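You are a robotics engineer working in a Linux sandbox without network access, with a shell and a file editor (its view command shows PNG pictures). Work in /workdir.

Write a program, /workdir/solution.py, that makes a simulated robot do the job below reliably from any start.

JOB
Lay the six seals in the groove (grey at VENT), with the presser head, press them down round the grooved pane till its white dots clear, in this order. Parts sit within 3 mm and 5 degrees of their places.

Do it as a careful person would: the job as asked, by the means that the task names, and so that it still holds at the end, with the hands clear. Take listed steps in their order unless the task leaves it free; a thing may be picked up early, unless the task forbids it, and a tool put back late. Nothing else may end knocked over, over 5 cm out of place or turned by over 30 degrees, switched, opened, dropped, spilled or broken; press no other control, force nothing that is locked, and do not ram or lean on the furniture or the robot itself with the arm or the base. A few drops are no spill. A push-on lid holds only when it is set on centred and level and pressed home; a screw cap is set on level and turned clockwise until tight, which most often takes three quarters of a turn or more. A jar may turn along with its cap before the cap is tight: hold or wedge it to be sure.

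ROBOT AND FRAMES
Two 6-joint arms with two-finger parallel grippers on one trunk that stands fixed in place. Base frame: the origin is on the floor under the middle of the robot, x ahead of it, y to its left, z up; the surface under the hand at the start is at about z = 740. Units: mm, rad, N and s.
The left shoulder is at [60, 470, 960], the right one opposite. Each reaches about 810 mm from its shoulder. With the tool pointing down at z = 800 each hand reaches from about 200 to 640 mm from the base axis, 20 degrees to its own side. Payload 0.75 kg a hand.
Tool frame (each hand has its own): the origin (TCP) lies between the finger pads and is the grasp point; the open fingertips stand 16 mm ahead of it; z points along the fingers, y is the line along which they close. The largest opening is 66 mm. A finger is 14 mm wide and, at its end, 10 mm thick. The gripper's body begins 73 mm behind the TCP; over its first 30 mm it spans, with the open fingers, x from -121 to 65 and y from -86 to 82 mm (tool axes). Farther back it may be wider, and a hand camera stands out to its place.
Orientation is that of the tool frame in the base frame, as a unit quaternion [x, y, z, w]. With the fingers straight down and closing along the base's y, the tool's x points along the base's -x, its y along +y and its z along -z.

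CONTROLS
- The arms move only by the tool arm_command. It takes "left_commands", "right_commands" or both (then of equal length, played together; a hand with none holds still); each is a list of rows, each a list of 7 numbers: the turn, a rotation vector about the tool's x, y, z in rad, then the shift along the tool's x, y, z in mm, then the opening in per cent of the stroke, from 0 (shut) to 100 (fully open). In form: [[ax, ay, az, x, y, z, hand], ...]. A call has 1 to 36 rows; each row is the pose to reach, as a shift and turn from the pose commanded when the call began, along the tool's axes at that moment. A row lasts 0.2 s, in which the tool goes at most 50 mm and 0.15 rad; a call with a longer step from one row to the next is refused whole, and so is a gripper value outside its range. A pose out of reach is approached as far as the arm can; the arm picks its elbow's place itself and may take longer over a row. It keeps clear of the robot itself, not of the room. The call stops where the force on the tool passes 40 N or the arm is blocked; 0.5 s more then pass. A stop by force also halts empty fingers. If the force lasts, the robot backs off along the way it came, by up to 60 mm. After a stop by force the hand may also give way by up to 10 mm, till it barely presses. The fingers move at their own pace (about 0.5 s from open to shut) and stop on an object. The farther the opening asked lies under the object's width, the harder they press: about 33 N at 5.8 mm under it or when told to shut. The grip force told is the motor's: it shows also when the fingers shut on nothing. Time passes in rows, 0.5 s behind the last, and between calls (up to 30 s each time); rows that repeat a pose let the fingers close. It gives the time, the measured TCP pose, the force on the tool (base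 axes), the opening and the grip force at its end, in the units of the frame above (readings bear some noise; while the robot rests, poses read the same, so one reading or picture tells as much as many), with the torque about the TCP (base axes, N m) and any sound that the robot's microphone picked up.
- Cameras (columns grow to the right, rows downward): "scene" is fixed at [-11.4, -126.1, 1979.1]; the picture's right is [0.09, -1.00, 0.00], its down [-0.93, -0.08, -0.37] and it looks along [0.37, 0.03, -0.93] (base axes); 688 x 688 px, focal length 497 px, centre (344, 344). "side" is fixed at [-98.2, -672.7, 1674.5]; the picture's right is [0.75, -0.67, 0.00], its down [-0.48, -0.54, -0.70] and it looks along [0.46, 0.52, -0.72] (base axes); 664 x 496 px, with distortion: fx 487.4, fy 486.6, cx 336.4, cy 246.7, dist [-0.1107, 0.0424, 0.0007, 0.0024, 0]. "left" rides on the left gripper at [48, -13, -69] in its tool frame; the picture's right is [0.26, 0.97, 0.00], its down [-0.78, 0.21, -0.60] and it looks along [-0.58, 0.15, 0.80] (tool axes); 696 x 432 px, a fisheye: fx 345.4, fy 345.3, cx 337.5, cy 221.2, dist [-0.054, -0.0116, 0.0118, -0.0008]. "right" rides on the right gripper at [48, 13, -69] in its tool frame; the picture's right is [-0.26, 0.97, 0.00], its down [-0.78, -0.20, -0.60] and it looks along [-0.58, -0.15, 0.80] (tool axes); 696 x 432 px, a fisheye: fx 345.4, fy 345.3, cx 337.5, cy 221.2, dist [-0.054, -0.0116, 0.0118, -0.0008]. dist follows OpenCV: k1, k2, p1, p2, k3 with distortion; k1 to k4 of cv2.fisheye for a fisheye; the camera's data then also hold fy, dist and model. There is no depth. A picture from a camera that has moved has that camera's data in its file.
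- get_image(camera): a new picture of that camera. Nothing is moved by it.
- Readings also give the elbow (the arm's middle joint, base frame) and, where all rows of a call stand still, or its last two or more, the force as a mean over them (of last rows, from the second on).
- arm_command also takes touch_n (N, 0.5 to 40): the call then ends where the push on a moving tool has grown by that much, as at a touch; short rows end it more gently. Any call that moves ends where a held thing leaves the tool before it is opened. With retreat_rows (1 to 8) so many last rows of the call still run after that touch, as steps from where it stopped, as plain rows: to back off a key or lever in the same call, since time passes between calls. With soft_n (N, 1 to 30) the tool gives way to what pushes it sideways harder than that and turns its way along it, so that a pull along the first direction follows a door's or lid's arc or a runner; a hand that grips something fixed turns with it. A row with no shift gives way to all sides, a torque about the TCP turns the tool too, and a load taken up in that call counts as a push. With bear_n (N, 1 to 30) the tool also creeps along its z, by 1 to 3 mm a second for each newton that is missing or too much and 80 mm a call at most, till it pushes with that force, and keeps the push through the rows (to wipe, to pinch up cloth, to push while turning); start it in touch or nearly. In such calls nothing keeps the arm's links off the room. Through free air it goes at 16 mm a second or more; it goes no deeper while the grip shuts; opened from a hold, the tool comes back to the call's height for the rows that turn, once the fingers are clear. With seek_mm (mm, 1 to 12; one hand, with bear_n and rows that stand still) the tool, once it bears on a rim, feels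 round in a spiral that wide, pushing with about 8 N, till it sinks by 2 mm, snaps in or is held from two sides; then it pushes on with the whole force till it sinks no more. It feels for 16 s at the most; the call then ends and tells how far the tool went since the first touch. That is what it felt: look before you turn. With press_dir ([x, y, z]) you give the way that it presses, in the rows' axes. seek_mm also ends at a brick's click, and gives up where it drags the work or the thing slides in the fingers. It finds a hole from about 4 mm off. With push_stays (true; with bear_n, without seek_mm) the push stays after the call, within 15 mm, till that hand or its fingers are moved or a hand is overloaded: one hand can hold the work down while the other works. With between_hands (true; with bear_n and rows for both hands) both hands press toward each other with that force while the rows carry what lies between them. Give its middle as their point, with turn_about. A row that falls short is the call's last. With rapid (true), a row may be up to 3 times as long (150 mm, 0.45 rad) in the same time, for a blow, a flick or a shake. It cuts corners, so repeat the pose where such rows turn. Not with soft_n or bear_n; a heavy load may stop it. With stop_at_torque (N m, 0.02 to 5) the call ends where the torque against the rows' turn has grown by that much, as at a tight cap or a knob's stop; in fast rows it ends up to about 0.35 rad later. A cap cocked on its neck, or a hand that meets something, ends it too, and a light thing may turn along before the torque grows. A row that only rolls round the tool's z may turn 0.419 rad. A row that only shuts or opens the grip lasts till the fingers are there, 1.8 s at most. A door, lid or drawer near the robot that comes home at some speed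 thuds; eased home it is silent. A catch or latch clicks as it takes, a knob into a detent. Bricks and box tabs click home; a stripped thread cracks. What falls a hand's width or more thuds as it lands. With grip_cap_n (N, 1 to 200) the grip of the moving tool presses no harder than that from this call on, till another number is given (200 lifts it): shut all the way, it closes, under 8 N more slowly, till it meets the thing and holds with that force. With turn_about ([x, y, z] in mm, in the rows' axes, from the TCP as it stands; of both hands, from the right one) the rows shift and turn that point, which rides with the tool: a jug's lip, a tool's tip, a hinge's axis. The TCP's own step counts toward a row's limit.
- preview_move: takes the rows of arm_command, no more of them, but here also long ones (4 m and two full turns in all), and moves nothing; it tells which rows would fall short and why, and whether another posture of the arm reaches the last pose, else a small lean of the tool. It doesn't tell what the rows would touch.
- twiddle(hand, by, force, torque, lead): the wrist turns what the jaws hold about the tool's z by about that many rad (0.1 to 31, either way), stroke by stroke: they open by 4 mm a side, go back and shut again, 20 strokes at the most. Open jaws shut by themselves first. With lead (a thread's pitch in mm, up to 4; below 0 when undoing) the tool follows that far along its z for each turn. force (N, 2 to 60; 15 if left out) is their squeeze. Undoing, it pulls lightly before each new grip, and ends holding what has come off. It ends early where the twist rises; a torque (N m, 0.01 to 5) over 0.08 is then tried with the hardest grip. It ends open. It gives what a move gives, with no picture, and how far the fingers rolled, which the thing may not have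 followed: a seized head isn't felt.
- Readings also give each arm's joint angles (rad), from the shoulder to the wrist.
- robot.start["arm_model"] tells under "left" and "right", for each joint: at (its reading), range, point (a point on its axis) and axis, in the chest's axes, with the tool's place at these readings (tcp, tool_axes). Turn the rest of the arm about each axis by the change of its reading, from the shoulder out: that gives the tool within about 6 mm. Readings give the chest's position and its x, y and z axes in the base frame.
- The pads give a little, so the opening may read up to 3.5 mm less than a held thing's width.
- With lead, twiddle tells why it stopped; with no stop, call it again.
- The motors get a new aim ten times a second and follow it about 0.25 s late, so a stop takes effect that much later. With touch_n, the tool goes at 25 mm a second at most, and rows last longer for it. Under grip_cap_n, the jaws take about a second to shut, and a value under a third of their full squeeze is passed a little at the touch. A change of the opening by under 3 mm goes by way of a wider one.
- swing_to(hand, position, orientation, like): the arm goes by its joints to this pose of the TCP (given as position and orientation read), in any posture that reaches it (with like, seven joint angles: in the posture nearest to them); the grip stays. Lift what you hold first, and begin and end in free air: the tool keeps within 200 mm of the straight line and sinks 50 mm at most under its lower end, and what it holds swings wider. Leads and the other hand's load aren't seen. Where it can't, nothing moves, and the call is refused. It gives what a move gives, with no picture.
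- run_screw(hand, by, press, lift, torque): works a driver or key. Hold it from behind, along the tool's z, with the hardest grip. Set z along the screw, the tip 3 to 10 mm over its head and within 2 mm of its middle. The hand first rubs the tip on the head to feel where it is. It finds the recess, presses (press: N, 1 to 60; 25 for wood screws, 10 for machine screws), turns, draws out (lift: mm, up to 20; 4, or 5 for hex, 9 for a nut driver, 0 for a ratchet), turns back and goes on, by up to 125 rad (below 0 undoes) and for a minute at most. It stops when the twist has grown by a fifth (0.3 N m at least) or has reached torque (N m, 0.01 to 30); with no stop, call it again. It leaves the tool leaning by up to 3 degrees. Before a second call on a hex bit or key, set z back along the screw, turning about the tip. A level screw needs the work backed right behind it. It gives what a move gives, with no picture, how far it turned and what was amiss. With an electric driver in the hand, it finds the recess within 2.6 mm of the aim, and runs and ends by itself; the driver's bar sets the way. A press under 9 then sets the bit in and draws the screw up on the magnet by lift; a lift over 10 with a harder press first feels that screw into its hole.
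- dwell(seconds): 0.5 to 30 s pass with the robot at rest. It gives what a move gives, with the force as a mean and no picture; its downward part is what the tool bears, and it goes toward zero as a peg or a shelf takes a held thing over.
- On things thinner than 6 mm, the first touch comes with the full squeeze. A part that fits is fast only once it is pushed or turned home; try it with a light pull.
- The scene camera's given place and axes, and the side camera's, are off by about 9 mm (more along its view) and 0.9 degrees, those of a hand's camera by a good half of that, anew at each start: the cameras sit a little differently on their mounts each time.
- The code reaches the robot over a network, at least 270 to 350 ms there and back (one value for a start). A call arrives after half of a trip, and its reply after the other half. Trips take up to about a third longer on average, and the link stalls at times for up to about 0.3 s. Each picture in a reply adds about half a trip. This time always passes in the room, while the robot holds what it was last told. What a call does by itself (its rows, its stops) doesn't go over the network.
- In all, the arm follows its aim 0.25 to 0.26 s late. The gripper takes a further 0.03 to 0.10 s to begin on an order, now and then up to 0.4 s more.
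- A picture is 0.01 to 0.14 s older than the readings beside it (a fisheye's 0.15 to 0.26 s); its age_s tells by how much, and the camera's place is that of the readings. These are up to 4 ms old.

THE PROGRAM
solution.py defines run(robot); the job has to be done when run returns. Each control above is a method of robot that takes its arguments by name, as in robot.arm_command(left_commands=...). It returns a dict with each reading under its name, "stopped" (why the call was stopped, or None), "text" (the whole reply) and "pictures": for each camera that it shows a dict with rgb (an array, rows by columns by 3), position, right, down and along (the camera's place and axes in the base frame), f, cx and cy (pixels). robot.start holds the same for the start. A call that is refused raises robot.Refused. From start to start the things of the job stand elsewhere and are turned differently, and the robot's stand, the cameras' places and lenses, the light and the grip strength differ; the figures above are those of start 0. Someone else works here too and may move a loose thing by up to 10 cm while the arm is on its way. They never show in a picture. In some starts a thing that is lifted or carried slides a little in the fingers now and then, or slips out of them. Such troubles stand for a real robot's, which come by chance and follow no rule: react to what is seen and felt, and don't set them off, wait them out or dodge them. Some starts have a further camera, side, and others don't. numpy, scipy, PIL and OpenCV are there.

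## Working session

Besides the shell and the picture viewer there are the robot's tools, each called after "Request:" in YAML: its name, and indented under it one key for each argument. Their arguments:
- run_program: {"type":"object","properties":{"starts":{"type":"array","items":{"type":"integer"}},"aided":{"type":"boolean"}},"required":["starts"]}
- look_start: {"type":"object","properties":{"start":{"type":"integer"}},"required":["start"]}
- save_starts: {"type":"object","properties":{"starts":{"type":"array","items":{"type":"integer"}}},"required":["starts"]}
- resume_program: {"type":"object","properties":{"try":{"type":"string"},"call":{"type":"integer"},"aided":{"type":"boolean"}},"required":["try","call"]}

Start 0 reads:
t: 0.0
left_position: [419.5, 315.8, 1056.6]
left_orientation: [0.001, 1.0, 0.002, -0.005]
left_wrist_force: [-0.7, 0.1, -1.1]
left_torque: [0.01, -0.04, 0.0]
left_gripper_width: 66.0
left_finger_force: 0.0
left_joint angles: [0.405, 0.113, 0.0, 1.44, 0.002, 1.6, 0.401]
left_elbow: [147.3, 431.7, 1251.5]
right_position: [369.5, -660.5, 1024.8]
right_orientation: [0.001, 1.0, 0.009, -0.016]
right_wrist_force: [-0.9, -0.3, -0.3]
right_torque: [0.01, 0.03, -0.01]
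right_gripper_width: 65.9
right_finger_force: 0.1
right_joint angles: [-0.552, 0.044, 0.0, 1.637, -0.002, 1.499, -0.55]
right_elbow: [123.4, -505.1, 1254.6]
chest position: [-0.2, 0.1, 960.1]
chest axes: [[1.0, 0.0, 0.0], [0.0, 1.0, 0.0], [0.0, 0.0, 1.0]]
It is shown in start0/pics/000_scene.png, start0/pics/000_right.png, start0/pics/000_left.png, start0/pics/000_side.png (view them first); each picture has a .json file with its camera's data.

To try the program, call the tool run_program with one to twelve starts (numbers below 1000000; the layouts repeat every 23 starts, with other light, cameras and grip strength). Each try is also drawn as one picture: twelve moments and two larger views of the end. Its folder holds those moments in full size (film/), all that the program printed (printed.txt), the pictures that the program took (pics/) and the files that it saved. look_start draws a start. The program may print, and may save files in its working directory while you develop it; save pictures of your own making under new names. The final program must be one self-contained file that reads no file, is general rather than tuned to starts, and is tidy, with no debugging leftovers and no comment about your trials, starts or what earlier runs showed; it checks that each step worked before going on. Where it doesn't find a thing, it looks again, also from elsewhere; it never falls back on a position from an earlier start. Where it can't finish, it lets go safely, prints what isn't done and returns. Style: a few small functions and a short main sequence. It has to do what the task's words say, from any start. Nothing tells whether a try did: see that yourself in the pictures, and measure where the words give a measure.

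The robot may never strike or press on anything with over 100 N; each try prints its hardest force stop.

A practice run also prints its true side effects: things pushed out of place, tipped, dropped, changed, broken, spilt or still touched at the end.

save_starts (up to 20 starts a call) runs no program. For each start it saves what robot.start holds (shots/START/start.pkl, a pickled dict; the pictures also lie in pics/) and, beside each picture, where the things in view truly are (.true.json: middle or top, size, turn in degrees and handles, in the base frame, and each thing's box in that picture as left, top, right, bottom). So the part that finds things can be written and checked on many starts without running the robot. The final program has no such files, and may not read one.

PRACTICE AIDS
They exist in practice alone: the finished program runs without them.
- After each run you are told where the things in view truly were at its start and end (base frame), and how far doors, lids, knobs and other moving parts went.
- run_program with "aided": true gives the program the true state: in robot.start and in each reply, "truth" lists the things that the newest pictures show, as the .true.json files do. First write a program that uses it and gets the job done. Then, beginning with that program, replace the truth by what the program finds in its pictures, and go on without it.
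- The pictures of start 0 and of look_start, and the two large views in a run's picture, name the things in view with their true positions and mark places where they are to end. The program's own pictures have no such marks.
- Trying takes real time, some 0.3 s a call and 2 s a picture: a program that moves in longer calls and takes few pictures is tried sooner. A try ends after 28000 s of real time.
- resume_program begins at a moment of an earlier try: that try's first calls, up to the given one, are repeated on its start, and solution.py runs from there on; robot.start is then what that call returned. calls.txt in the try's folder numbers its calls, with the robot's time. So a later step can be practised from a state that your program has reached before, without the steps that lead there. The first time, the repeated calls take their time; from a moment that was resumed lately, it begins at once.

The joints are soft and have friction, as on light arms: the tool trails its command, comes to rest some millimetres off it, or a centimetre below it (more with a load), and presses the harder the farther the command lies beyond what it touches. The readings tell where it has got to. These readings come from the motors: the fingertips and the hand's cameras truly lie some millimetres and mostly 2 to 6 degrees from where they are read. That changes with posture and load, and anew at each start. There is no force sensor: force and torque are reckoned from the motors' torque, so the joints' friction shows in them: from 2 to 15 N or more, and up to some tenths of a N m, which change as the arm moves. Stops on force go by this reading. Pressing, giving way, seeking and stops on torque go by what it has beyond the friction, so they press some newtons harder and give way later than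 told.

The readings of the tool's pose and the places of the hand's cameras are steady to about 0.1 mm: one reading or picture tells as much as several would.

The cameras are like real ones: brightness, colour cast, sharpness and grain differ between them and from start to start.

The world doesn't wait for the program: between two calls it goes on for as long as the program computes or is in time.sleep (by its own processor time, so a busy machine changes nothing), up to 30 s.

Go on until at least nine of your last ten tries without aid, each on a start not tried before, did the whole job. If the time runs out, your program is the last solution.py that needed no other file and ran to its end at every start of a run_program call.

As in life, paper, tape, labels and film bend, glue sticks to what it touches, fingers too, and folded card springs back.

```bash
cd /workdir; ls -laR . | head -50; for f in start0/pics/*.json; do echo $f; cat $f; echo; done; nproc; free -g; python3 -c "import cv2, numpy, scipy; print(cv2.__version__, numpy.__version__, scipy.__version__)"
```

```text
.:
total 16
drwxr-xr-x  4 agent agent 4096 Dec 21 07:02 .
drwxr-xr-x 22 root  root  4096 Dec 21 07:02 ..
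drwxr-xr-x  2 agent agent 4096 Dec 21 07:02 pics
drwxr-xr-x  3 agent agent 4096 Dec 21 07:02 start0

./pics:
total 8
drwxr-xr-x 2 agent agent 4096 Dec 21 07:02 .
drwxr-xr-x 4 agent agent 4096 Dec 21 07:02 ..

./start0:
total 12
drwxr-xr-x 3 agent agent 4096 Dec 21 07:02 .
drwxr-xr-x 4 agent agent 4096 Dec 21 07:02 ..
drwxr-xr-x 2 agent agent 4096 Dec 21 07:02 pics

./start0/pics:
total 1744
drwxr-xr-x 2 agent agent   4096 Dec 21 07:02 .
drwxr-xr-x 3 agent agent   4096 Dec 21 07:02 ..
-rw-r--r-- 1 agent agent    270 Jan  1  1970 000_left.json
-rw-r--r-- 1 agent agent 387741 Jan  1  1970 000_left.png
-rw-r--r-- 1 agent agent    275 Jan  1  1970 000_right.json
-rw-r--r-- 1 agent agent 309154 Jan  1  1970 000_right.png
-rw-r--r-- 1 agent agent    196 Jan  1  1970 000_scene.json
-rw-r--r-- 1 agent agent 596438 Jan  1  1970 000_scene.png
-rw-r--r-- 1 agent agent    274 Jan  1  1970 000_side.json
-rw-r--r-- 1 agent agent 459375 Jan  1  1970 000_side.png
start0/pics/000_left.json
{"position": [371.5, 304.3, 1127.6], "right": [-0.256, 0.9667, 0.0053], "down": [0.7819, 0.2038, 0.5891], "along": [0.5684, 0.155, -0.808], "f": 345.4, "cx": 337.5, "cy": 221.2, "fy": 345.3, "dist": [-0.054, -0.0116, 0.0118, -0.0008], "model": "fisheye", "age_s": 0.254}
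start0/pics/000_right.json
{"position": [324.3, -648.9, 1096.9], "right": [0.2562, 0.9666, 0.0087], "down": [0.7941, -0.2156, 0.5682], "along": [0.5511, -0.1387, -0.8228], "f": 345.4, "cx": 337.5, "cy": 221.2, "fy": 345.3, "dist": [-0.054, -0.0116, 0.0118, -0.0008], "model": "fisheye", "age_s": 0.183}
start0/pics/000_scene.json
{"position": [-11.4, -126.1, 1979.1], "right": [0.0863, -0.9963, 0.0], "down": [-0.9255, -0.0802, -0.3701], "along": [0.3688, 0.0319, -0.929], "f": 496.8, "cx": 344.0, "cy": 344.0, "age_s": 0.062}
start0/pics/000_side.json
{"position": [-98.2, -672.7, 1674.5], "right": [0.7451, -0.667, 0.0], "down": [-0.4792, -0.5353, -0.6955], "along": [0.4639, 0.5182, -0.7185], "f": 487.4, "cx": 336.4, "cy": 246.7, "fy": 486.6, "dist": [-0.1107, 0.0424, 0.0007, 0.0024, 0], "model": "radial", "age_s": 0.086}
2
               total        used        free      shared  buff/cache   available
Mem:               3           0           3           0           0           3
Swap:              0           0           0
4.12.0 2.3.5 1.16.1
```

View /workdir/start0/pics/000_scene.png

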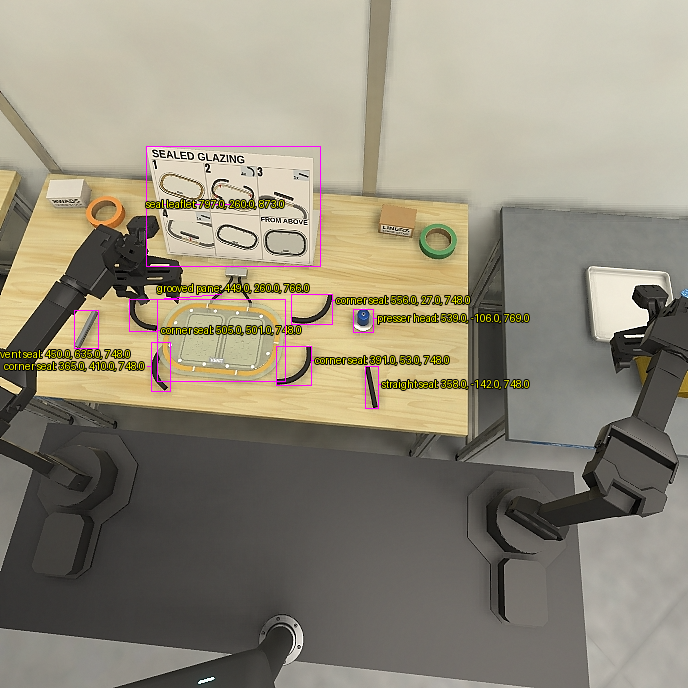

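View /workdir/start0/pics/000_right.png

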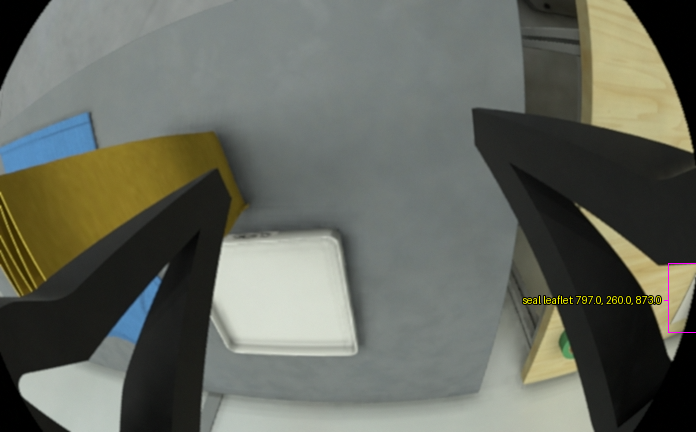

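View /workdir/start0/pics/000_left.png

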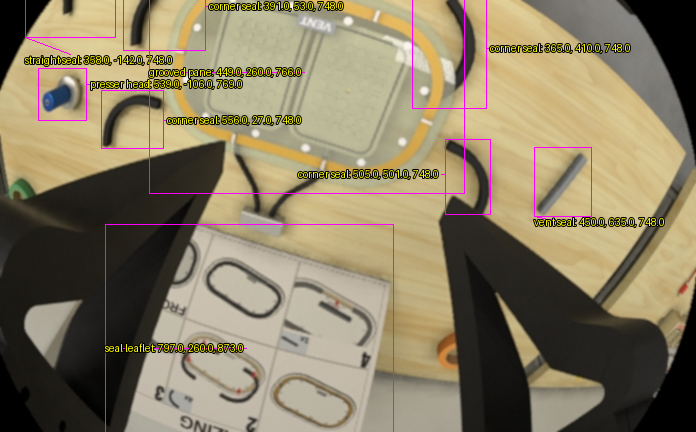

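View /workdir/start0/pics/000_side.png

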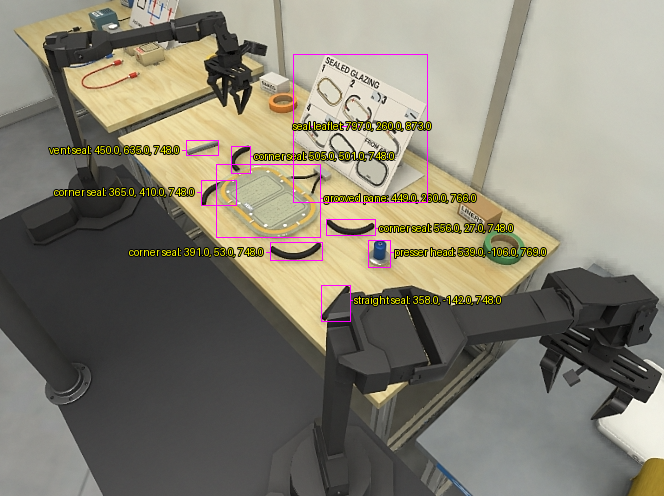

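Request:
save_starts:
  starts: [0,1,2,3,4,5,6,7,8,9,10,11,12,13,14,15,16,17,18,19]

```text
shots/0: start.pkl, pics/000_scene.true.json, pics/000_right.true.json, pics/000_left.true.json, pics/000_side.true.json
shots/1: start.pkl, pics/000_scene.true.json, pics/000_right.true.json, pics/000_left.true.json, pics/000_side.true.json
shots/2: start.pkl, pics/000_scene.true.json, pics/000_right.true.json, pics/000_left.true.json, pics/000_side.true.json
shots/3: start.pkl, pics/000_scene.true.json, pics/000_right.true.json, pics/000_left.true.json, pics/000_side.true.json
shots/4: start.pkl, pics/000_scene.true.json, pics/000_right.true.json, pics/000_left.true.json, pics/000_side.true.json
shots/5: start.pkl, pics/000_scene.true.json, pics/000_right.true.json, pics/000_left.true.json, pics/000_side.true.json
shots/6: start.pkl, pics/000_scene.true.json, pics/000_right.true.json, pics/000_left.true.json, pics/000_side.true.json
shots/7: start.pkl, pics/000_scene.true.json, pics/000_right.true.json, pics/000_left.true.json, pics/000_side.true.json
shots/8: start.pkl, pics/000_scene.true.json, pics/000_right.true.json, pics/000_left.true.json, pics/000_side.true.json
shots/9: start.pkl, pics/000_scene.true.json, pics/000_right.true.json, pics/000_left.true.json, pics/000_side.true.json
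shots/10: start.pkl, pics/000_scene.true.json, pics/000_right.true.json, pics/000_left.true.json, pics/000_side.true.json
shots/11: start.pkl, pics/000_scene.true.json, pics/000_right.true.json, pics/000_left.true.json, pics/000_side.true.json
shots/12: start.pkl, pics/000_scene.true.json, pics/000_right.true.json, pics/000_left.true.json, pics/000_side.true.json
shots/13: start.pkl, pics/000_scene.true.json, pics/000_right.true.json, pics/000_left.true.json, pics/000_side.true.json
shots/14: start.pkl, pics/000_scene.true.json, pics/000_right.true.json, pics/000_left.true.json, pics/000_side.true.json
shots/15: start.pkl, pics/000_scene.true.json, pics/000_right.true.json, pics/000_left.true.json, pics/000_side.true.json
shots/16: start.pkl, pics/000_scene.true.json, pics/000_right.true.json, pics/000_left.true.json, pics/000_side.true.json
shots/17: start.pkl, pics/000_scene.true.json, pics/000_right.true.json, pics/000_left.true.json, pics/000_side.true.json
shots/18: start.pkl, pics/000_scene.true.json, pics/000_right.true.json, pics/000_left.true.json, pics/000_side.true.json
shots/19: start.pkl, pics/000_scene.true.json, pics/000_right.true.json, pics/000_left.true.json, pics/000_side.true.json
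```

Request:
save_starts:
  starts: [20,21,22]

```text
shots/20: start.pkl, pics/000_scene.true.json, pics/000_right.true.json, pics/000_left.true.json, pics/000_side.true.json
shots/21: start.pkl, pics/000_scene.true.json, pics/000_right.true.json, pics/000_left.true.json, pics/000_side.true.json
shots/22: start.pkl, pics/000_scene.true.json, pics/000_right.true.json, pics/000_left.true.json, pics/000_side.true.json
```

```bash
cd /workdir; ls -R shots/0; cat shots/0/pics/000_scene.true.json; python3 -c "
import pickle
s=pickle.load(open('shots/0/start.pkl','rb'))
for k,v in s.items():
    if k=='pictures':
        for c,p in v.items(): print(c,{a:(b if a!='rgb' else b.shape) for a,b in p.items()})
    else: print(k,':',v)
"
```

```text
shots/0:
pics
start.pkl

shots/0/pics:
000_left.json
000_left.png
000_left.true.json
000_right.json
000_right.png
000_right.true.json
000_scene.json
000_scene.png
000_scene.true.json
000_side.json
000_side.png
000_side.true.json
{"time_s": 0.0, "things": [{"name": "corner seal", "centre": [556.0, 27.0, 748.0], "size": [135.0, 44.0, 16.0], "yaw": 130.0, "tilt": 0, "foot_top_z": [740.0, 755.0], "box": [291, 294, 332, 324]}, {"name": "corner seal", "centre": [505.0, 501.0, 748.0], "size": [135.0, 44.0, 16.0], "yaw": 41.0, "tilt": 0, "foot_top_z": [740.0, 755.0], "box": [129, 299, 157, 331]}, {"name": "corner seal", "centre": [365.0, 410.0, 748.0], "size": [135.0, 44.0, 16.0], "yaw": 9.0, "tilt": 0, "foot_top_z": [740.0, 755.0], "box": [151, 342, 170, 391]}, {"name": "corner seal", "centre": [391.0, 53.0, 748.0], "size": [135.0, 44.0, 16.0], "yaw": 145.0, "tilt": 0, "foot_top_z": [740.0, 755.0], "box": [276, 346, 311, 385]}, {"name": "straight seal", "centre": [358.0, -142.0, 748.0], "size": [108.0, 12.0, 16.0], "yaw": 15.0, "tilt": 0, "foot_top_z":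 [740.0, 755.0], "box": [365, 366, 378, 408]}, {"name": "vent seal", "centre": [450.0, 635.0, 748.0], "size": [108.0, 12.0, 16.0], "yaw": -10.0, "tilt": 0, "foot_top_z": [740.0, 755.0], "box": [74, 310, 98, 348]}, {"name": "presser head", "centre": [539.0, -106.0, 769.0], "size": [56.0, 56.0, 58.0], "yaw": -65.0, "tilt": 0, "foot_top_z": [740.0, 798.0], "box": [353, 309, 373, 332]}, {"name": "grooved pane", "centre": [449.0, 260.0, 766.0], "size": [328.0, 218.0, 9.0], "yaw": -90.0, "tilt": 0, "foot_top_z": [761.0, 770.0], "box": [157, 299, 285, 381]}, {"name": "seal leaflet", "centre": [797.0, 260.0, 873.0], "size": [420.0, 193.0, 265.0], "yaw": -90.0, "tilt": 0, "foot_top_z": [740.0, 1005.0], "box": [146, 146, 320, 266]}]}stopped : None
text : t: 0.0
left_position: [419.5, 315.8, 1056.6]
left_orientation: [0.001, 1.0, 0.002, -0.005]
left_wrist_force: [-0.7, 0.1, -1.1]
left_torque: [0.01, -0.04, 0.0]
left_gripper_width: 66.0
left_finger_force: 0.0
left_joint angles: [0.405, 0.113, 0.0, 1.44, 0.002, 1.6, 0.401]
left_elbow: [147.3, 431.7, 1251.5]
right_position: [369.5, -660.5, 1024.8]
right_orientation: [0.001, 1.0, 0.009, -0.016]
right_wrist_force: [-0.9, -0.3, -0.3]
right_torque: [0.01, 0.03, -0.01]
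right_gripper_width: 65.9
right_finger_force: 0.1
right_joint angles: [-0.552, 0.044, 0.0, 1.637, -0.002, 1.499, -0.55]
right_elbow: [123.4, -505.1, 1254.6]
chest position: [-0.2, 0.1, 960.1]
chest axes: [[1.0, 0.0, 0.0], [0.0, 1.0, 0.0], [0.0, 0.0, 1.0]]
t : 0.0
left_position : [419.5, 315.8, 1056.6]
left_orientation : [0.001, 1.0, 0.002, -0.005]
left_wrist_force : [-0.7, 0.1, -1.1]
left_torque : [0.01, -0.04, 0.0]
left_gripper_width : 66.0
left_finger_force : 0.0
left_joint angles : [0.405, 0.113, 0.0, 1.44, 0.002, 1.6, 0.401]
left_elbow : [147.3, 431.7, 1251.5]
right_position : [369.5, -660.5, 1024.8]
right_orientation : [0.001, 1.0, 0.009, -0.016]
right_wrist_force : [-0.9, -0.3, -0.3]
right_torque : [0.01, 0.03, -0.01]
right_gripper_width : 65.9
right_finger_force : 0.1
right_joint angles : [-0.552, 0.044, 0.0, 1.637, -0.002, 1.499, -0.55]
right_elbow : [123.4, -505.1, 1254.6]
chest position : [-0.2, 0.1, 960.1]
chest axes : [[1.0, 0.0, 0.0], [0.0, 1.0, 0.0], [0.0, 0.0, 1.0]]
scene {'position': array([ -11.4, -126.1, 1979.1]), 'right': array([ 0.0863, -0.9963,  0.    ]), 'down': array([-0.9255, -0.0802, -0.3701]), 'along': array([ 0.3688,  0.0319, -0.929 ]), 'f': 496.8, 'cx': 344.0, 'cy': 344.0, 'age_s': 0.062, 'rgb': (688, 688, 3)}
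right {'position': array([ 324.3, -648.9, 1096.9]), 'right': array([0.2562, 0.9666, 0.0087]), 'down': array([ 0.7941, -0.2156,  0.5682]), 'along': array([ 0.5511, -0.1387, -0.8228]), 'f': 345.4, 'cx': 337.5, 'cy': 221.2, 'fy': 345.3, 'dist': array([-0.054 , -0.0116,  0.0118, -0.0008]), 'model': 'fisheye', 'age_s': 0.183, 'rgb': (432, 696, 3)}
left {'position': array([ 371.5,  304.3, 1127.6]), 'right': array([-0.256 ,  0.9667,  0.0053]), 'down': array([0.7819, 0.2038, 0.5891]), 'along': array([ 0.5684,  0.155 , -0.808 ]), 'f': 345.4, 'cx': 337.5, 'cy': 221.2, 'fy': 345.3, 'dist': array([-0.054 , -0.0116,  0.0118, -0.0008]), 'model': 'fisheye', 'age_s': 0.254, 'rgb': (432, 696, 3)}
side {'position': array([ -98.2, -672.7, 1674.5]), 'right': array([ 0.7451, -0.667 ,  0.    ]), 'down': array([-0.4792, -0.5353, -0.6955]), 'along': array([ 0.4639,  0.5182, -0.7185]), 'f': 487.4, 'cx': 336.4, 'cy': 246.7, 'fy': 486.6, 'dist': array([-0.1107,  0.0424,  0.0007,  0.0024,  0.    ]), 'model': 'radial', 'age_s': 0.086, 'rgb': (496, 664, 3)}
arm_model : {'left': {'at': [0.40404, 0.11432, 0.0, 1.43955, 0.00157, 1.59977, 0.40212], 'range': [[-3.05433, 3.05433], [-1.81514, 1.22173], [0.0, 0.0], [0.03491, 3.10669], [-3.05433, 3.05433], [-1.8326, 2.19911], [-3.05433, 3.05433]], 'point': [[60.0, 470.0, -48.0], [60.0, 470.0, 0.0], [60.0, 470.0, 0.0], [145.8, 433.3, 291.3], [329.7, 354.7, 294.7], [421.6, 315.3, 296.4], [420.4, 315.7, 191.6]], 'axis': [[0.0, 0.0, -1.0], [0.3932, 0.9195, 0.0], [0.0, 0.0, 0.0], [0.3932, 0.9195, 0.0], [-0.9193, 0.3931, -0.017], [0.3932, 0.9194, -0.0016], [0.0116, -0.0032, 0.9999]], 'slides': [False, False, False, False, False, False, False], 'tcp': [419.4, 316.0, 96.6], 'tool_axes': [[-0.9999, 0.0012, 0.0108], [0.0012, 1.0, 0.0032], [-0.0108, 0.0032, -0.9999]]},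 'right': {'at': [-0.551, 0.04398, 0.0, 1.63625, -0.00209, 1.49837, -0.5503], 'range': [[-3.05433, 3.05433], [-1.81514, 1.22173], [0.0, 0.0], [0.03491, 3.10669], [-3.05433, 3.05433], [-1.8326, 2.19911], [-3.05433, 3.05433]], 'point': [[60.0, -470.0, -48.1], [60.0, -470.0, 0.0], [60.0, -470.0, 0.0], [121.9, -508.1, 297.1], [291.3, -612.1, 275.2], [376.0, -664.2, 264.3], [372.6, -662.3, 159.6]], 'axis': [[0.0, 0.0, 1.0], [0.5235, 0.852, 0.0], [0.0, 0.0, 0.0], [0.5235, 0.852, 0.0], [0.8469, -0.5204, -0.1093], [0.5233, 0.8522, -0.0021], [-0.0328, 0.0177, -0.9993]], 'slides': [False, False, False, False, False, False, False], 'tcp': [369.5, -660.6, 64.7], 'tool_axes': [[-0.9995, 0.0009, 0.032], [0.0015, 0.9998, 0.0176], [-0.032, 0.0177, -0.9993]]}}
```

```bash
cd /workdir; python3 -c "
import pickle,json,numpy as np
for i in range(23):
    s=pickle.load(open(f'shots/{i}/start.pkl','rb'))
    t=json.load(open(f'shots/{i}/pics/000_scene.true.json'))
    print('==',i,list(s['pictures']),s['left_position'],s['right_position'],s['chest position'], s['pictures']['scene']['position'],s['pictures']['scene']['f'],s['pictures']['scene']['rgb'].shape, s['arm_model']['left']['point'][1])
    for th in t['things']:
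        print('   ',th['name'],th['centre'],th['size'],th['yaw'],th['foot_top_z'])
"
```

```text
== 0 ['scene', 'right', 'left', 'side'] [419.5, 315.8, 1056.6] [369.5, -660.5, 1024.8] [-0.2, 0.1, 960.1] [ -11.4 -126.1 1979.1] 496.8 (688, 688, 3) [60.0, 470.0, 0.0]
    corner seal [556.0, 27.0, 748.0] [135.0, 44.0, 16.0] 130.0 [740.0, 755.0]
    corner seal [505.0, 501.0, 748.0] [135.0, 44.0, 16.0] 41.0 [740.0, 755.0]
    corner seal [365.0, 410.0, 748.0] [135.0, 44.0, 16.0] 9.0 [740.0, 755.0]
    corner seal [391.0, 53.0, 748.0] [135.0, 44.0, 16.0] 145.0 [740.0, 755.0]
    straight seal [358.0, -142.0, 748.0] [108.0, 12.0, 16.0] 15.0 [740.0, 755.0]
    vent seal [450.0, 635.0, 748.0] [108.0, 12.0, 16.0] -10.0 [740.0, 755.0]
    presser head [539.0, -106.0, 769.0] [56.0, 56.0, 58.0] -65.0 [740.0, 798.0]
    grooved pane [449.0, 260.0, 766.0] [328.0, 218.0, 9.0] -90.0 [761.0, 770.0]
    seal leaflet [797.0, 260.0, 873.0] [420.0, 193.0, 265.0] -90.0 [740.0, 1005.0]
== 1 ['scene', 'right', 'left', 'side'] [348.9, 317.9, 1009.1] [285.9, -45.7, 1050.0] [0.0, -0.0, 960.1] [ 178.7  498.1 1783. ] 631.7 (688, 688, 3) [60.0, 470.0, 0.0]
    corner seal [545.0, 45.0, 748.0] [135.0, 44.0, 16.0] 163.0 [740.0, 755.0]
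    corner seal [520.0, 470.0, 748.0] [135.0, 44.0, 16.0] -126.0 [740.0, 755.0]
    corner seal [346.0, 445.0, 748.0] [135.0, 44.0, 16.0] -155.0 [740.0, 755.0]
    corner seal [414.0, -38.0, 748.0] [135.0, 44.0, 16.0] 159.0 [740.0, 755.0]
    straight seal [349.0, -124.0, 748.0] [108.0, 12.0, 16.0] 178.0 [740.0, 755.0]
    vent seal [409.0, 608.0, 748.0] [108.0, 12.0, 16.0] -33.0 [740.0, 755.0]
    presser head [616.0, -58.0, 769.0] [56.0, 56.0, 58.0] -143.0 [740.0, 798.0]
    grooved pane [449.0, 260.0, 766.0] [328.0, 218.0, 9.0] -90.0 [761.0, 770.0]
== 2 ['scene', 'right', 'left', 'side'] [325.9, 262.5, 1076.9] [346.1, -74.1, 1034.7] [-0.1, -0.1, 960.1] [  27.5  430.  2132.3] 945.1 (688, 688, 3) [60.0, 470.0, 0.0]
    corner seal [496.0, 29.0, 748.0] [135.0, 44.0, 16.0] -114.0 [740.0, 755.0]
    corner seal [534.0, 474.0, 748.0] [135.0, 44.0, 16.0] 145.0 [740.0, 755.0]
    corner seal [335.0, 448.0, 748.0] [135.0, 44.0, 16.0] 92.0 [740.0, 755.0]
    corner seal [327.0, 121.0, 748.0] [135.0, 44.0, 16.0] 98.0 [740.0, 755.0]
    straight seal [420.0, -39.0, 748.0] [108.0, 12.0, 16.0] 125.0 [740.0, 755.0]
    vent seal [431.0, 641.0, 748.0] [108.0, 12.0, 16.0] 131.0 [740.0, 755.0]
    presser head [593.0, -90.0, 769.0] [56.0, 56.0, 58.0] -41.0 [740.0, 798.0]
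    grooved pane [449.0, 260.0, 766.0] [328.0, 218.0, 9.0] -90.0 [761.0, 770.0]
== 3 ['scene', 'right', 'left', 'side'] [299.7, 190.1, 1085.8] [328.0, -134.4, 993.7] [-0.0, -0.0, 959.9] [ 213.   304.  1780.1] 562.0 (688, 688, 3) [60.0, 470.0, 0.0]
    corner seal [573.0, 12.0, 748.0] [135.0, 44.0, 16.0] 154.0 [740.0, 755.0]
    corner seal [537.0, 403.0, 748.0] [135.0, 44.0, 16.0] -30.0 [740.0, 755.0]
    corner seal [328.0, 356.0, 748.0] [135.0, 44.0, 16.0] 20.0 [740.0, 755.0]
    corner seal [383.0, -59.0, 748.0] [135.0, 44.0, 16.0] -158.0 [740.0, 755.0]
    straight seal [376.0, -176.0, 748.0] [108.0, 12.0, 16.0] 9.0 [740.0, 755.0]
    vent seal [387.0, 489.0, 748.0] [108.0, 12.0, 16.0] 119.0 [740.0, 755.0]
    presser head [663.0, -163.0, 769.0] [56.0, 56.0, 58.0] 118.0 [740.0, 798.0]
    grooved pane [449.0, 189.0, 766.0] [328.0, 218.0, 9.0] -90.0 [761.0, 770.0]
== 4 ['scene', 'right', 'left', 'side'] [336.7, 290.9, 1006.3] [287.6, -38.0, 1045.0] [0.1, 0.2, 960.0] [  93.2  345.7 1753.2] 666.5 (688, 688, 3) [60.0, 470.0, 0.0]
    corner seal [526.0, 41.0, 748.0] [135.0, 44.0, 16.0] -46.0 [740.0, 755.0]
    corner seal [531.0, 570.0, 748.0] [135.0, 44.0, 16.0] -83.0 [740.0, 755.0]
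    corner seal [325.0, 495.0, 748.0] [135.0, 44.0, 16.0] 137.0 [740.0, 755.0]
    corner seal [320.0, 82.0, 748.0] [135.0, 44.0, 16.0] 72.0 [740.0, 755.0]
    straight seal [399.0, -51.0, 748.0] [108.0, 12.0, 16.0] -125.0 [740.0, 755.0]
    vent seal [288.0, 606.0, 748.0] [108.0, 12.0, 16.0] 130.0 [740.0, 755.0]
    presser head [496.0, -88.0, 769.0] [56.0, 56.0, 58.0] 27.0 [740.0, 798.0]
    grooved pane [413.0, 295.0, 766.0] [328.0, 218.0, 9.0] -90.0 [761.0, 770.0]
    seal leaflet [750.0, 309.0, 873.0] [420.0, 193.0, 265.0] -88.0 [740.0, 1005.0]
== 5 ['scene', 'right', 'left', 'side'] [401.3, 193.3, 969.6] [332.1, -123.0, 1036.4] [0.0, -0.1, 960.0] [  60.1   47.8 1799.7] 687.0 (688, 688, 3) [60.0, 470.0, 0.0]
    corner seal [545.0, -71.0, 748.0] [135.0, 44.0, 16.0] 162.0 [740.0, 755.0]
    corner seal [561.0, 424.0, 748.0] [135.0, 44.0, 16.0] 104.0 [740.0, 755.0]
    corner seal [374.0, 392.0, 748.0] [135.0, 44.0, 16.0] 98.0 [740.0, 755.0]
    corner seal [368.0, -69.0, 748.0] [135.0, 44.0, 16.0] 103.0 [740.0, 755.0]
    straight seal [392.0, -237.0, 748.0] [108.0, 12.0, 16.0] 136.0 [740.0, 755.0]
    vent seal [454.0, 542.0, 748.0] [108.0, 12.0, 16.0] -82.0 [740.0, 755.0]
    presser head [635.0, -178.0, 769.0] [56.0, 56.0, 58.0] -171.0 [740.0, 798.0]
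    grooved pane [449.0, 189.0, 766.0] [328.0, 218.0, 9.0] -90.0 [761.0, 770.0]
    seal leaflet [797.0, 189.0, 873.0] [420.0, 193.0, 265.0] -90.0 [740.0, 1005.0]
== 6 ['scene', 'right', 'left', 'side'] [327.6, 260.8, 1074.5] [400.5, -118.6, 969.3] [-0.1, 0.2, 959.9] [ 181.1  343.6 1787.9] 655.9 (688, 688, 3) [60.0, 470.0, 0.0]
    corner seal [532.0, -30.0, 748.0] [135.0, 44.0, 16.0] 150.0 [740.0, 755.0]
    corner seal [606.0, 520.0, 748.0] [135.0, 44.0, 16.0] 71.0 [740.0, 755.0]
    corner seal [457.0, 425.0, 748.0] [135.0, 44.0, 16.0] 174.0 [740.0, 755.0]
    corner seal [372.0, 34.0, 748.0] [135.0, 44.0, 16.0] -158.0 [740.0, 755.0]
    straight seal [430.0, -92.0, 748.0] [108.0, 12.0, 16.0] -169.0 [740.0, 755.0]
    vent seal [418.0, 599.0, 748.0] [108.0, 12.0, 16.0] -38.0 [740.0, 755.0]
    presser head [627.0, -113.0, 769.0] [56.0, 56.0, 58.0] 141.0 [740.0, 798.0]
    grooved pane [449.0, 260.0, 766.0] [328.0, 218.0, 9.0] -90.0 [761.0, 770.0]
== 7 ['scene', 'right', 'left', 'side'] [378.7, 178.1, 1006.9] [282.8, -65.7, 1049.9] [-0.1, 0.0, 960.1] [ 288.1  328.9 1777.9] 648.4 (688, 688, 3) [60.0, 470.0, 0.0]
    corner seal [462.0, -63.0, 748.0] [135.0, 44.0, 16.0] -174.0 [740.0, 755.0]
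    corner seal [599.0, 453.0, 748.0] [135.0, 44.0, 16.0] -169.0 [740.0, 755.0]
    corner seal [452.0, 380.0, 748.0] [135.0, 44.0, 16.0] 179.0 [740.0, 755.0]
    corner seal [333.0, 28.0, 748.0] [135.0, 44.0, 16.0] -115.0 [740.0, 755.0]
    straight seal [389.0, -135.0, 748.0] [108.0, 12.0, 16.0] -42.0 [740.0, 755.0]
    vent seal [386.0, 491.0, 748.0] [108.0, 12.0, 16.0] -171.0 [740.0, 755.0]
    presser head [641.0, -105.0, 769.0] [56.0, 56.0, 58.0] -143.0 [740.0, 798.0]
    grooved pane [449.0, 189.0, 766.0] [328.0, 218.0, 9.0] -90.0 [761.0, 770.0]
    seal leaflet [797.0, 189.0, 873.0] [420.0, 193.0, 265.0] -90.0 [740.0, 1005.0]
== 8 ['scene', 'right', 'left', 'side'] [309.1, 173.4, 1065.7] [342.5, -89.4, 1029.6] [-0.0, -0.2, 959.9] [ 210.   163.8 1801.4] 622.6 (688, 688, 3) [60.0, 470.0, 0.0]
    corner seal [539.0, -15.0, 748.0] [135.0, 44.0, 16.0] -178.0 [740.0, 755.0]
    corner seal [614.0, 610.0, 748.0] [135.0, 44.0, 16.0] 122.0 [740.0, 755.0]
    corner seal [366.0, 469.0, 748.0] [135.0, 44.0, 16.0] 27.0 [740.0, 755.0]
    corner seal [374.0, 51.0, 748.0] [135.0, 44.0, 16.0] 144.0 [740.0, 755.0]
    straight seal [425.0, -99.0, 748.0] [108.0, 12.0, 16.0] 5.0 [740.0, 755.0]
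    vent seal [374.0, 625.0, 748.0] [108.0, 12.0, 16.0] -147.0 [740.0, 755.0]
    presser head [602.0, -143.0, 769.0] [56.0, 56.0, 58.0] 165.0 [740.0, 798.0]
    grooved pane [449.0, 260.0, 766.0] [328.0, 218.0, 9.0] -90.0 [761.0, 770.0]
== 9 ['scene', 'right', 'left', 'side'] [390.2, 260.1, 1025.7] [346.0, -71.2, 968.8] [0.1, -0.1, 960.0] [ 200.7  288.1 1804.1] 628.3 (688, 688, 3) [60.0, 470.0, 0.0]
    corner seal [550.0, 81.0, 748.0] [135.0, 44.0, 16.0] 97.0 [740.0, 755.0]
    corner seal [561.0, 551.0, 748.0] [135.0, 44.0, 16.0] 54.0 [740.0, 755.0]
    corner seal [348.0, 457.0, 748.0] [135.0, 44.0, 16.0] 168.0 [740.0, 755.0]
    corner seal [344.0, 102.0, 748.0] [135.0, 44.0, 16.0] -13.0 [740.0, 755.0]
    straight seal [343.0, -60.0, 748.0] [108.0, 12.0, 16.0] 73.0 [740.0, 755.0]
    vent seal [399.0, 609.0, 748.0] [108.0, 12.0, 16.0] 145.0 [740.0, 755.0]
    presser head [569.0, -100.0, 769.0] [56.0, 56.0, 58.0] -110.0 [740.0, 798.0]
    grooved pane [449.0, 260.0, 766.0] [328.0, 218.0, 9.0] -90.0 [761.0, 770.0]
    seal leaflet [797.0, 260.0, 873.0] [420.0, 193.0, 265.0] -90.0 [740.0, 1005.0]
== 10 ['scene', 'right', 'left', 'side'] [344.8, 236.7, 1080.0] [341.0, -91.9, 969.8] [0.0, -0.1, 960.0] [ 268.3  394.  1784.3] 616.1 (688, 688, 3) [60.0, 470.0, 0.0]
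    corner seal [555.0, 6.0, 748.0] [135.0, 44.0, 16.0] -70.0 [740.0, 755.0]
    corner seal [607.0, 440.0, 748.0] [135.0, 44.0, 16.0] 113.0 [740.0, 755.0]
    corner seal [415.0, 381.0, 748.0] [135.0, 44.0, 16.0] -13.0 [740.0, 755.0]
    corner seal [411.0, -40.0, 748.0] [135.0, 44.0, 16.0] 168.0 [740.0, 755.0]
    straight seal [364.0, -124.0, 748.0] [108.0, 12.0, 16.0] -8.0 [740.0, 755.0]
    vent seal [359.0, 541.0, 748.0] [108.0, 12.0, 16.0] 30.0 [740.0, 755.0]
    presser head [655.0, -111.0, 769.0] [56.0, 56.0, 58.0] 142.0 [740.0, 798.0]
    grooved pane [449.0, 189.0, 766.0] [328.0, 218.0, 9.0] -90.0 [761.0, 770.0]
== 11 ['scene', 'right', 'left', 'side'] [377.3, 341.6, 1051.0] [353.3, -3.6, 967.5] [0.0, 0.0, 960.1] [ 182.8  478.6 1778.8] 548.5 (688, 688, 3) [60.0, 470.0, 0.0]
    corner seal [427.0, 47.0, 748.0] [135.0, 44.0, 16.0] -124.0 [740.0, 755.0]
    corner seal [516.0, 595.0, 748.0] [135.0, 44.0, 16.0] 138.0 [740.0, 755.0]
    corner seal [327.0, 550.0, 748.0] [135.0, 44.0, 16.0] 0.0 [740.0, 755.0]
    corner seal [342.0, 115.0, 748.0] [135.0, 44.0, 16.0] -166.0 [740.0, 755.0]
    straight seal [303.0, -103.0, 748.0] [108.0, 12.0, 16.0] 95.0 [740.0, 755.0]
    vent seal [420.0, 588.0, 748.0] [108.0, 12.0, 16.0] 141.0 [740.0, 755.0]
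    presser head [552.0, -87.0, 769.0] [56.0, 56.0, 58.0] -143.0 [740.0, 798.0]
    grooved pane [378.0, 331.0, 766.0] [328.0, 218.0, 9.0] -90.0 [761.0, 770.0]
    seal leaflet [722.0, 314.0, 873.0] [420.0, 193.0, 265.0] -93.0 [740.0, 1005.0]
== 12 ['scene', 'right', 'left', 'side'] [434.4, 266.8, 1015.8] [338.9, -102.6, 1038.4] [-0.1, -0.1, 959.9] [ 559.7  264.7 2157.1] 869.6 (688, 688, 3) [60.0, 470.0, 0.0]
    corner seal [512.0, -13.0, 748.0] [135.0, 44.0, 16.0] 163.0 [740.0, 755.0]
    corner seal [566.0, 477.0, 748.0] [135.0, 44.0, 16.0] 52.0 [740.0, 755.0]
    corner seal [368.0, 376.0, 748.0] [135.0, 44.0, 16.0] 163.0 [740.0, 755.0]
    corner seal [330.0, 45.0, 748.0] [135.0, 44.0, 16.0] -80.0 [740.0, 755.0]
    straight seal [386.0, -146.0, 748.0] [108.0, 12.0, 16.0] 10.0 [740.0, 755.0]
    vent seal [337.0, 503.0, 748.0] [108.0, 12.0, 16.0] -149.0 [740.0, 755.0]
    presser head [586.0, -131.0, 769.0] [56.0, 56.0, 58.0] -56.0 [740.0, 798.0]
    grooved pane [449.0, 189.0, 766.0] [328.0, 218.0, 9.0] -90.0 [761.0, 770.0]
    seal leaflet [797.0, 189.0, 873.0] [420.0, 193.0, 265.0] -90.0 [740.0, 1005.0]
== 13 ['scene', 'right', 'left', 'side'] [377.3, 351.3, 1052.6] [350.6, -47.0, 969.0] [0.1, 0.0, 960.0] [-112.8  493.2 2136.9] 881.5 (688, 688, 3) [60.0, 470.0, 0.0]
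    corner seal [418.0, 16.0, 748.0] [135.0, 44.0, 16.0] 129.0 [740.0, 755.0]
    corner seal [452.0, 600.0, 748.0] [135.0, 44.0, 16.0] 143.0 [740.0, 755.0]
    corner seal [395.0, 515.0, 748.0] [135.0, 44.0, 16.0] -14.0 [740.0, 755.0]
    corner seal [252.0, 106.0, 748.0] [135.0, 44.0, 16.0] -76.0 [740.0, 755.0]
    straight seal [309.0, -144.0, 748.0] [108.0, 12.0, 16.0] -160.0 [740.0, 755.0]
    vent seal [265.0, 660.0, 748.0] [108.0, 12.0, 16.0] -63.0 [740.0, 755.0]
    presser head [584.0, -47.0, 769.0] [56.0, 56.0, 58.0] -169.0 [740.0, 798.0]
    grooved pane [378.0, 260.0, 766.0] [328.0, 218.0, 9.0] -90.0 [761.0, 770.0]
    seal leaflet [727.0, 260.0, 873.0] [420.0, 193.0, 265.0] -90.0 [740.0, 1005.0]
== 14 ['scene', 'right', 'left', 'side'] [419.1, 367.6, 1000.3] [351.3, -40.3, 968.4] [0.1, -0.0, 960.0] [  43.1  366.5 1781.4] 606.5 (688, 688, 3) [60.0, 470.0, 0.0]
    corner seal [526.0, 65.0, 748.0] [135.0, 44.0, 16.0] -21.0 [740.0, 755.0]
    corner seal [499.0, 647.0, 748.0] [135.0, 44.0, 16.0] 158.0 [740.0, 755.0]
    corner seal [444.0, 507.0, 748.0] [135.0, 44.0, 16.0] -26.0 [740.0, 755.0]
    corner seal [354.0, 121.0, 748.0] [135.0, 44.0, 16.0] 55.0 [740.0, 755.0]
    straight seal [368.0, -118.0, 748.0] [108.0, 12.0, 16.0] 45.0 [740.0, 755.0]
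    vent seal [367.0, 634.0, 748.0] [108.0, 12.0, 16.0] 116.0 [740.0, 755.0]
    presser head [473.0, -44.0, 769.0] [56.0, 56.0, 58.0] 119.0 [740.0, 798.0]
    grooved pane [449.0, 331.0, 766.0] [328.0, 218.0, 9.0] -90.0 [761.0, 770.0]
    seal leaflet [797.0, 331.0, 873.0] [420.0, 193.0, 265.0] -90.0 [740.0, 1005.0]
== 15 ['scene', 'right', 'left', 'side'] [327.4, 260.5, 1079.7] [351.1, -45.5, 1018.1] [-0.0, -0.0, 960.0] [   4.1  319.3 2179.4] 937.0 (688, 688, 3) [60.0, 470.0, 0.0]
    corner seal [472.0, 92.0, 748.0] [135.0, 44.0, 16.0] 96.0 [740.0, 755.0]
    corner seal [472.0, 574.0, 748.0] [135.0, 44.0, 16.0] 82.0 [740.0, 755.0]
    corner seal [253.0, 483.0, 748.0] [135.0, 44.0, 16.0] -162.0 [740.0, 755.0]
    corner seal [289.0, 4.0, 748.0] [135.0, 44.0, 16.0] -179.0 [740.0, 755.0]
    straight seal [331.0, -46.0, 748.0] [108.0, 12.0, 16.0] -9.0 [740.0, 755.0]
    vent seal [243.0, 678.0, 748.0] [108.0, 12.0, 16.0] -171.0 [740.0, 755.0]
    presser head [603.0, -82.0, 769.0] [56.0, 56.0, 58.0] -17.0 [740.0, 798.0]
    grooved pane [343.0, 295.0, 766.0] [328.0, 218.0, 9.0] -90.0 [761.0, 770.0]
    seal leaflet [691.0, 295.0, 873.0] [420.0, 193.0, 265.0] -90.0 [740.0, 1005.0]
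== 16 ['scene', 'right', 'left', 'side'] [294.9, 196.6, 1097.6] [346.7, -72.0, 1026.8] [-0.1, 0.1, 960.1] [ -90.6  426.9 2155.3] 927.4 (688, 688, 3) [60.0, 470.0, 0.0]
    corner seal [541.0, -10.0, 748.0] [135.0, 44.0, 16.0] -171.0 [740.0, 755.0]
    corner seal [444.0, 419.0, 748.0] [135.0, 44.0, 16.0] -173.0 [740.0, 755.0]
    corner seal [324.0, 481.0, 748.0] [135.0, 44.0, 16.0] 53.0 [740.0, 755.0]
    corner seal [282.0, 80.0, 748.0] [135.0, 44.0, 16.0] 98.0 [740.0, 755.0]
    straight seal [337.0, -56.0, 748.0] [108.0, 12.0, 16.0] -10.0 [740.0, 755.0]
    vent seal [296.0, 654.0, 748.0] [108.0, 12.0, 16.0] -142.0 [740.0, 755.0]
    presser head [570.0, -165.0, 769.0] [56.0, 56.0, 58.0] 81.0 [740.0, 798.0]
    grooved pane [413.0, 225.0, 766.0] [328.0, 218.0, 9.0] -90.0 [761.0, 770.0]
== 17 ['scene', 'right', 'left', 'side'] [358.5, 216.1, 1029.5] [277.8, -83.3, 1059.9] [-0.2, 0.1, 959.9] [ 264.7  354.2 1849.3] 629.3 (688, 688, 3) [60.0, 470.0, 0.0]
    corner seal [564.0, -28.0, 748.0] [135.0, 44.0, 16.0] 156.0 [740.0, 755.0]
    corner seal [588.0, 453.0, 748.0] [135.0, 44.0, 16.0] -45.0 [740.0, 755.0]
    corner seal [410.0, 399.0, 748.0] [135.0, 44.0, 16.0] -111.0 [740.0, 755.0]
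    corner seal [331.0, -7.0, 748.0] [135.0, 44.0, 16.0] 131.0 [740.0, 755.0]
    straight seal [403.0, -138.0, 748.0] [108.0, 12.0, 16.0] -22.0 [740.0, 755.0]
    vent seal [401.0, 594.0, 748.0] [108.0, 12.0, 16.0] 61.0 [740.0, 755.0]
    presser head [655.0, -128.0, 769.0] [56.0, 56.0, 58.0] 78.0 [740.0, 798.0]
    grooved pane [449.0, 189.0, 766.0] [328.0, 218.0, 9.0] -90.0 [761.0, 770.0]
== 18 ['scene', 'right', 'left', 'side'] [433.9, 309.2, 1041.3] [343.3, -83.8, 969.8] [-0.0, -0.1, 960.1] [  23.7  496.9 2125.8] 816.6 (688, 688, 3) [60.0, 470.0, 0.0]
    corner seal [463.0, 51.0, 748.0] [135.0, 44.0, 16.0] -7.0 [740.0, 755.0]
    corner seal [524.0, 537.0, 748.0] [135.0, 44.0, 16.0] 131.0 [740.0, 755.0]
    corner seal [387.0, 481.0, 748.0] [135.0, 44.0, 16.0] -113.0 [740.0, 755.0]
    corner seal [327.0, 23.0, 748.0] [135.0, 44.0, 16.0] 125.0 [740.0, 755.0]
    straight seal [354.0, -138.0, 748.0] [108.0, 12.0, 16.0] 117.0 [740.0, 755.0]
    vent seal [247.0, 610.0, 748.0] [108.0, 12.0, 16.0] -114.0 [740.0, 755.0]
    presser head [626.0, -73.0, 769.0] [56.0, 56.0, 58.0] -50.0 [740.0, 798.0]
    grooved pane [378.0, 260.0, 766.0] [328.0, 218.0, 9.0] -90.0 [761.0, 770.0]
    seal leaflet [727.0, 260.0, 873.0] [420.0, 193.0, 265.0] -90.0 [740.0, 1005.0]
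== 19 ['scene', 'right', 'left', 'side'] [346.0, 303.2, 1052.6] [343.5, -84.8, 969.5] [0.2, 0.2, 959.9] [ 212.7  359.  1788.1] 590.4 (688, 688, 3) [60.0, 470.0, 0.0]
    corner seal [555.0, 16.0, 748.0] [135.0, 44.0, 16.0] -8.0 [740.0, 755.0]
    corner seal [514.0, 450.0, 748.0] [135.0, 44.0, 16.0] 76.0 [740.0, 755.0]
    corner seal [327.0, 412.0, 748.0] [135.0, 44.0, 16.0] -124.0 [740.0, 755.0]
    corner seal [315.0, -11.0, 748.0] [135.0, 44.0, 16.0] 57.0 [740.0, 755.0]
    straight seal [292.0, -143.0, 748.0] [108.0, 12.0, 16.0] 141.0 [740.0, 755.0]
    vent seal [320.0, 532.0, 748.0] [108.0, 12.0, 16.0] 81.0 [740.0, 755.0]
    presser head [430.0, -41.0, 769.0] [56.0, 56.0, 58.0] -74.0 [740.0, 798.0]
    grooved pane [413.0, 225.0, 766.0] [328.0, 218.0, 9.0] -90.0 [761.0, 770.0]
== 20 ['scene', 'right', 'left', 'side'] [427.2, 411.5, 1082.3] [352.8, 14.8, 967.7] [0.2, 0.1, 959.9] [ 346.4  396.8 1835.3] 670.3 (688, 688, 3) [60.0, 470.0, 0.0]
    corner seal [408.0, 77.0, 748.0] [135.0, 44.0, 16.0] 148.0 [740.0, 755.0]
    corner seal [527.0, 635.0, 748.0] [135.0, 44.0, 16.0] 110.0 [740.0, 755.0]
    corner seal [353.0, 534.0, 748.0] [135.0, 44.0, 16.0] 174.0 [740.0, 755.0]
    corner seal [336.0, 7.0, 748.0] [135.0, 44.0, 16.0] 144.0 [740.0, 755.0]
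    straight seal [321.0, -79.0, 748.0] [108.0, 12.0, 16.0] -22.0 [740.0, 755.0]
    vent seal [271.0, 632.0, 748.0] [108.0, 12.0, 16.0] 16.0 [740.0, 755.0]
    presser head [457.0, -56.0, 769.0] [56.0, 56.0, 58.0] -58.0 [740.0, 798.0]
    grooved pane [343.0, 295.0, 766.0] [328.0, 218.0, 9.0] -90.0 [761.0, 770.0]
    seal leaflet [691.0, 295.0, 873.0] [420.0, 193.0, 265.0] -90.0 [740.0, 1005.0]
== 21 ['scene', 'right', 'left', 'side'] [338.1, 360.8, 1058.2] [353.5, -6.3, 968.3] [-0.0, -0.1, 959.9] [ 223.5  544.1 1778.5] 618.7 (688, 688, 3) [60.0, 470.0, 0.0]
    corner seal [451.0, 66.0, 748.0] [135.0, 44.0, 16.0] -72.0 [740.0, 755.0]
    corner seal [538.0, 515.0, 748.0] [135.0, 44.0, 16.0] -23.0 [740.0, 755.0]
    corner seal [330.0, 504.0, 748.0] [135.0, 44.0, 16.0] 17.0 [740.0, 755.0]
    corner seal [275.0, 151.0, 748.0] [135.0, 44.0, 16.0] 105.0 [740.0, 755.0]
    straight seal [337.0, -12.0, 748.0] [108.0, 12.0, 16.0] 34.0 [740.0, 755.0]
    vent seal [345.0, 648.0, 748.0] [108.0, 12.0, 16.0] -123.0 [740.0, 755.0]
    presser head [594.0, -32.0, 769.0] [56.0, 56.0, 58.0] -162.0 [740.0, 798.0]
    grooved pane [413.0, 295.0, 766.0] [328.0, 218.0, 9.0] -90.0 [761.0, 770.0]
== 22 ['scene', 'right', 'left', 'side'] [359.3, 214.7, 1038.3] [329.0, -130.9, 1056.8] [0.0, 0.1, 960.1] [ 209.8  317.7 1806.2] 638.3 (688, 688, 3) [60.0, 470.0, 0.0]
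    corner seal [523.0, -36.0, 748.0] [135.0, 44.0, 16.0] 50.0 [740.0, 755.0]
    corner seal [544.0, 406.0, 748.0] [135.0, 44.0, 16.0] -157.0 [740.0, 755.0]
    corner seal [351.0, 413.0, 748.0] [135.0, 44.0, 16.0] 108.0 [740.0, 755.0]
    corner seal [386.0, -51.0, 748.0] [135.0, 44.0, 16.0] 43.0 [740.0, 755.0]
    straight seal [382.0, -173.0, 748.0] [108.0, 12.0, 16.0] -104.0 [740.0, 755.0]
    vent seal [425.0, 536.0, 748.0] [108.0, 12.0, 16.0] -42.0 [740.0, 755.0]
    presser head [585.0, -132.0, 769.0] [56.0, 56.0, 58.0] -81.0 [740.0, 798.0]
    grooved pane [449.0, 189.0, 766.0] [328.0, 218.0, 9.0] -90.0 [761.0, 770.0]
```

```bash
cd /workdir; mkdir -p v; python3 -c "
import pickle,json,numpy as np,cv2
for g in range(4):
    ims=[]
    for i in range(g*6,g*6+6):
        i=min(i,22)
        s=pickle.load(open(f'shots/{i}/start.pkl','rb'))
        im=s['pictures']['scene']['rgb'][:,:,::-1].copy()
        im=cv2.resize(im,(640,640),interpolation=cv2.INTER_AREA)
        cv2.putText(im,str(i),(10,30),0,1,(0,0,255),2)
        ims.append(im)
    cv2.imwrite(f'v/m{g}.png',np.vstack([np.hstack(ims[:3]),np.hstack(ims[3:])]))
s=pickle.load(open(f'shots/0/start.pkl','rb'))
im=s['pictures']['scene']['rgb'][:,:,::-1]
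cv2.imwrite('v/a.png',cv2.resize(im[130:420,60:400],None,fx=4,fy=4,interpolation=cv2.INTER_CUBIC))
im=s['pictures']['left']['rgb'][:,:,::-1]
cv2.imwrite('v/b.png',cv2.resize(im[::-1,::-1],None,fx=2.2,fy=2.2,interpolation=cv2.INTER_CUBIC))
"
```

```text
(no output)
```

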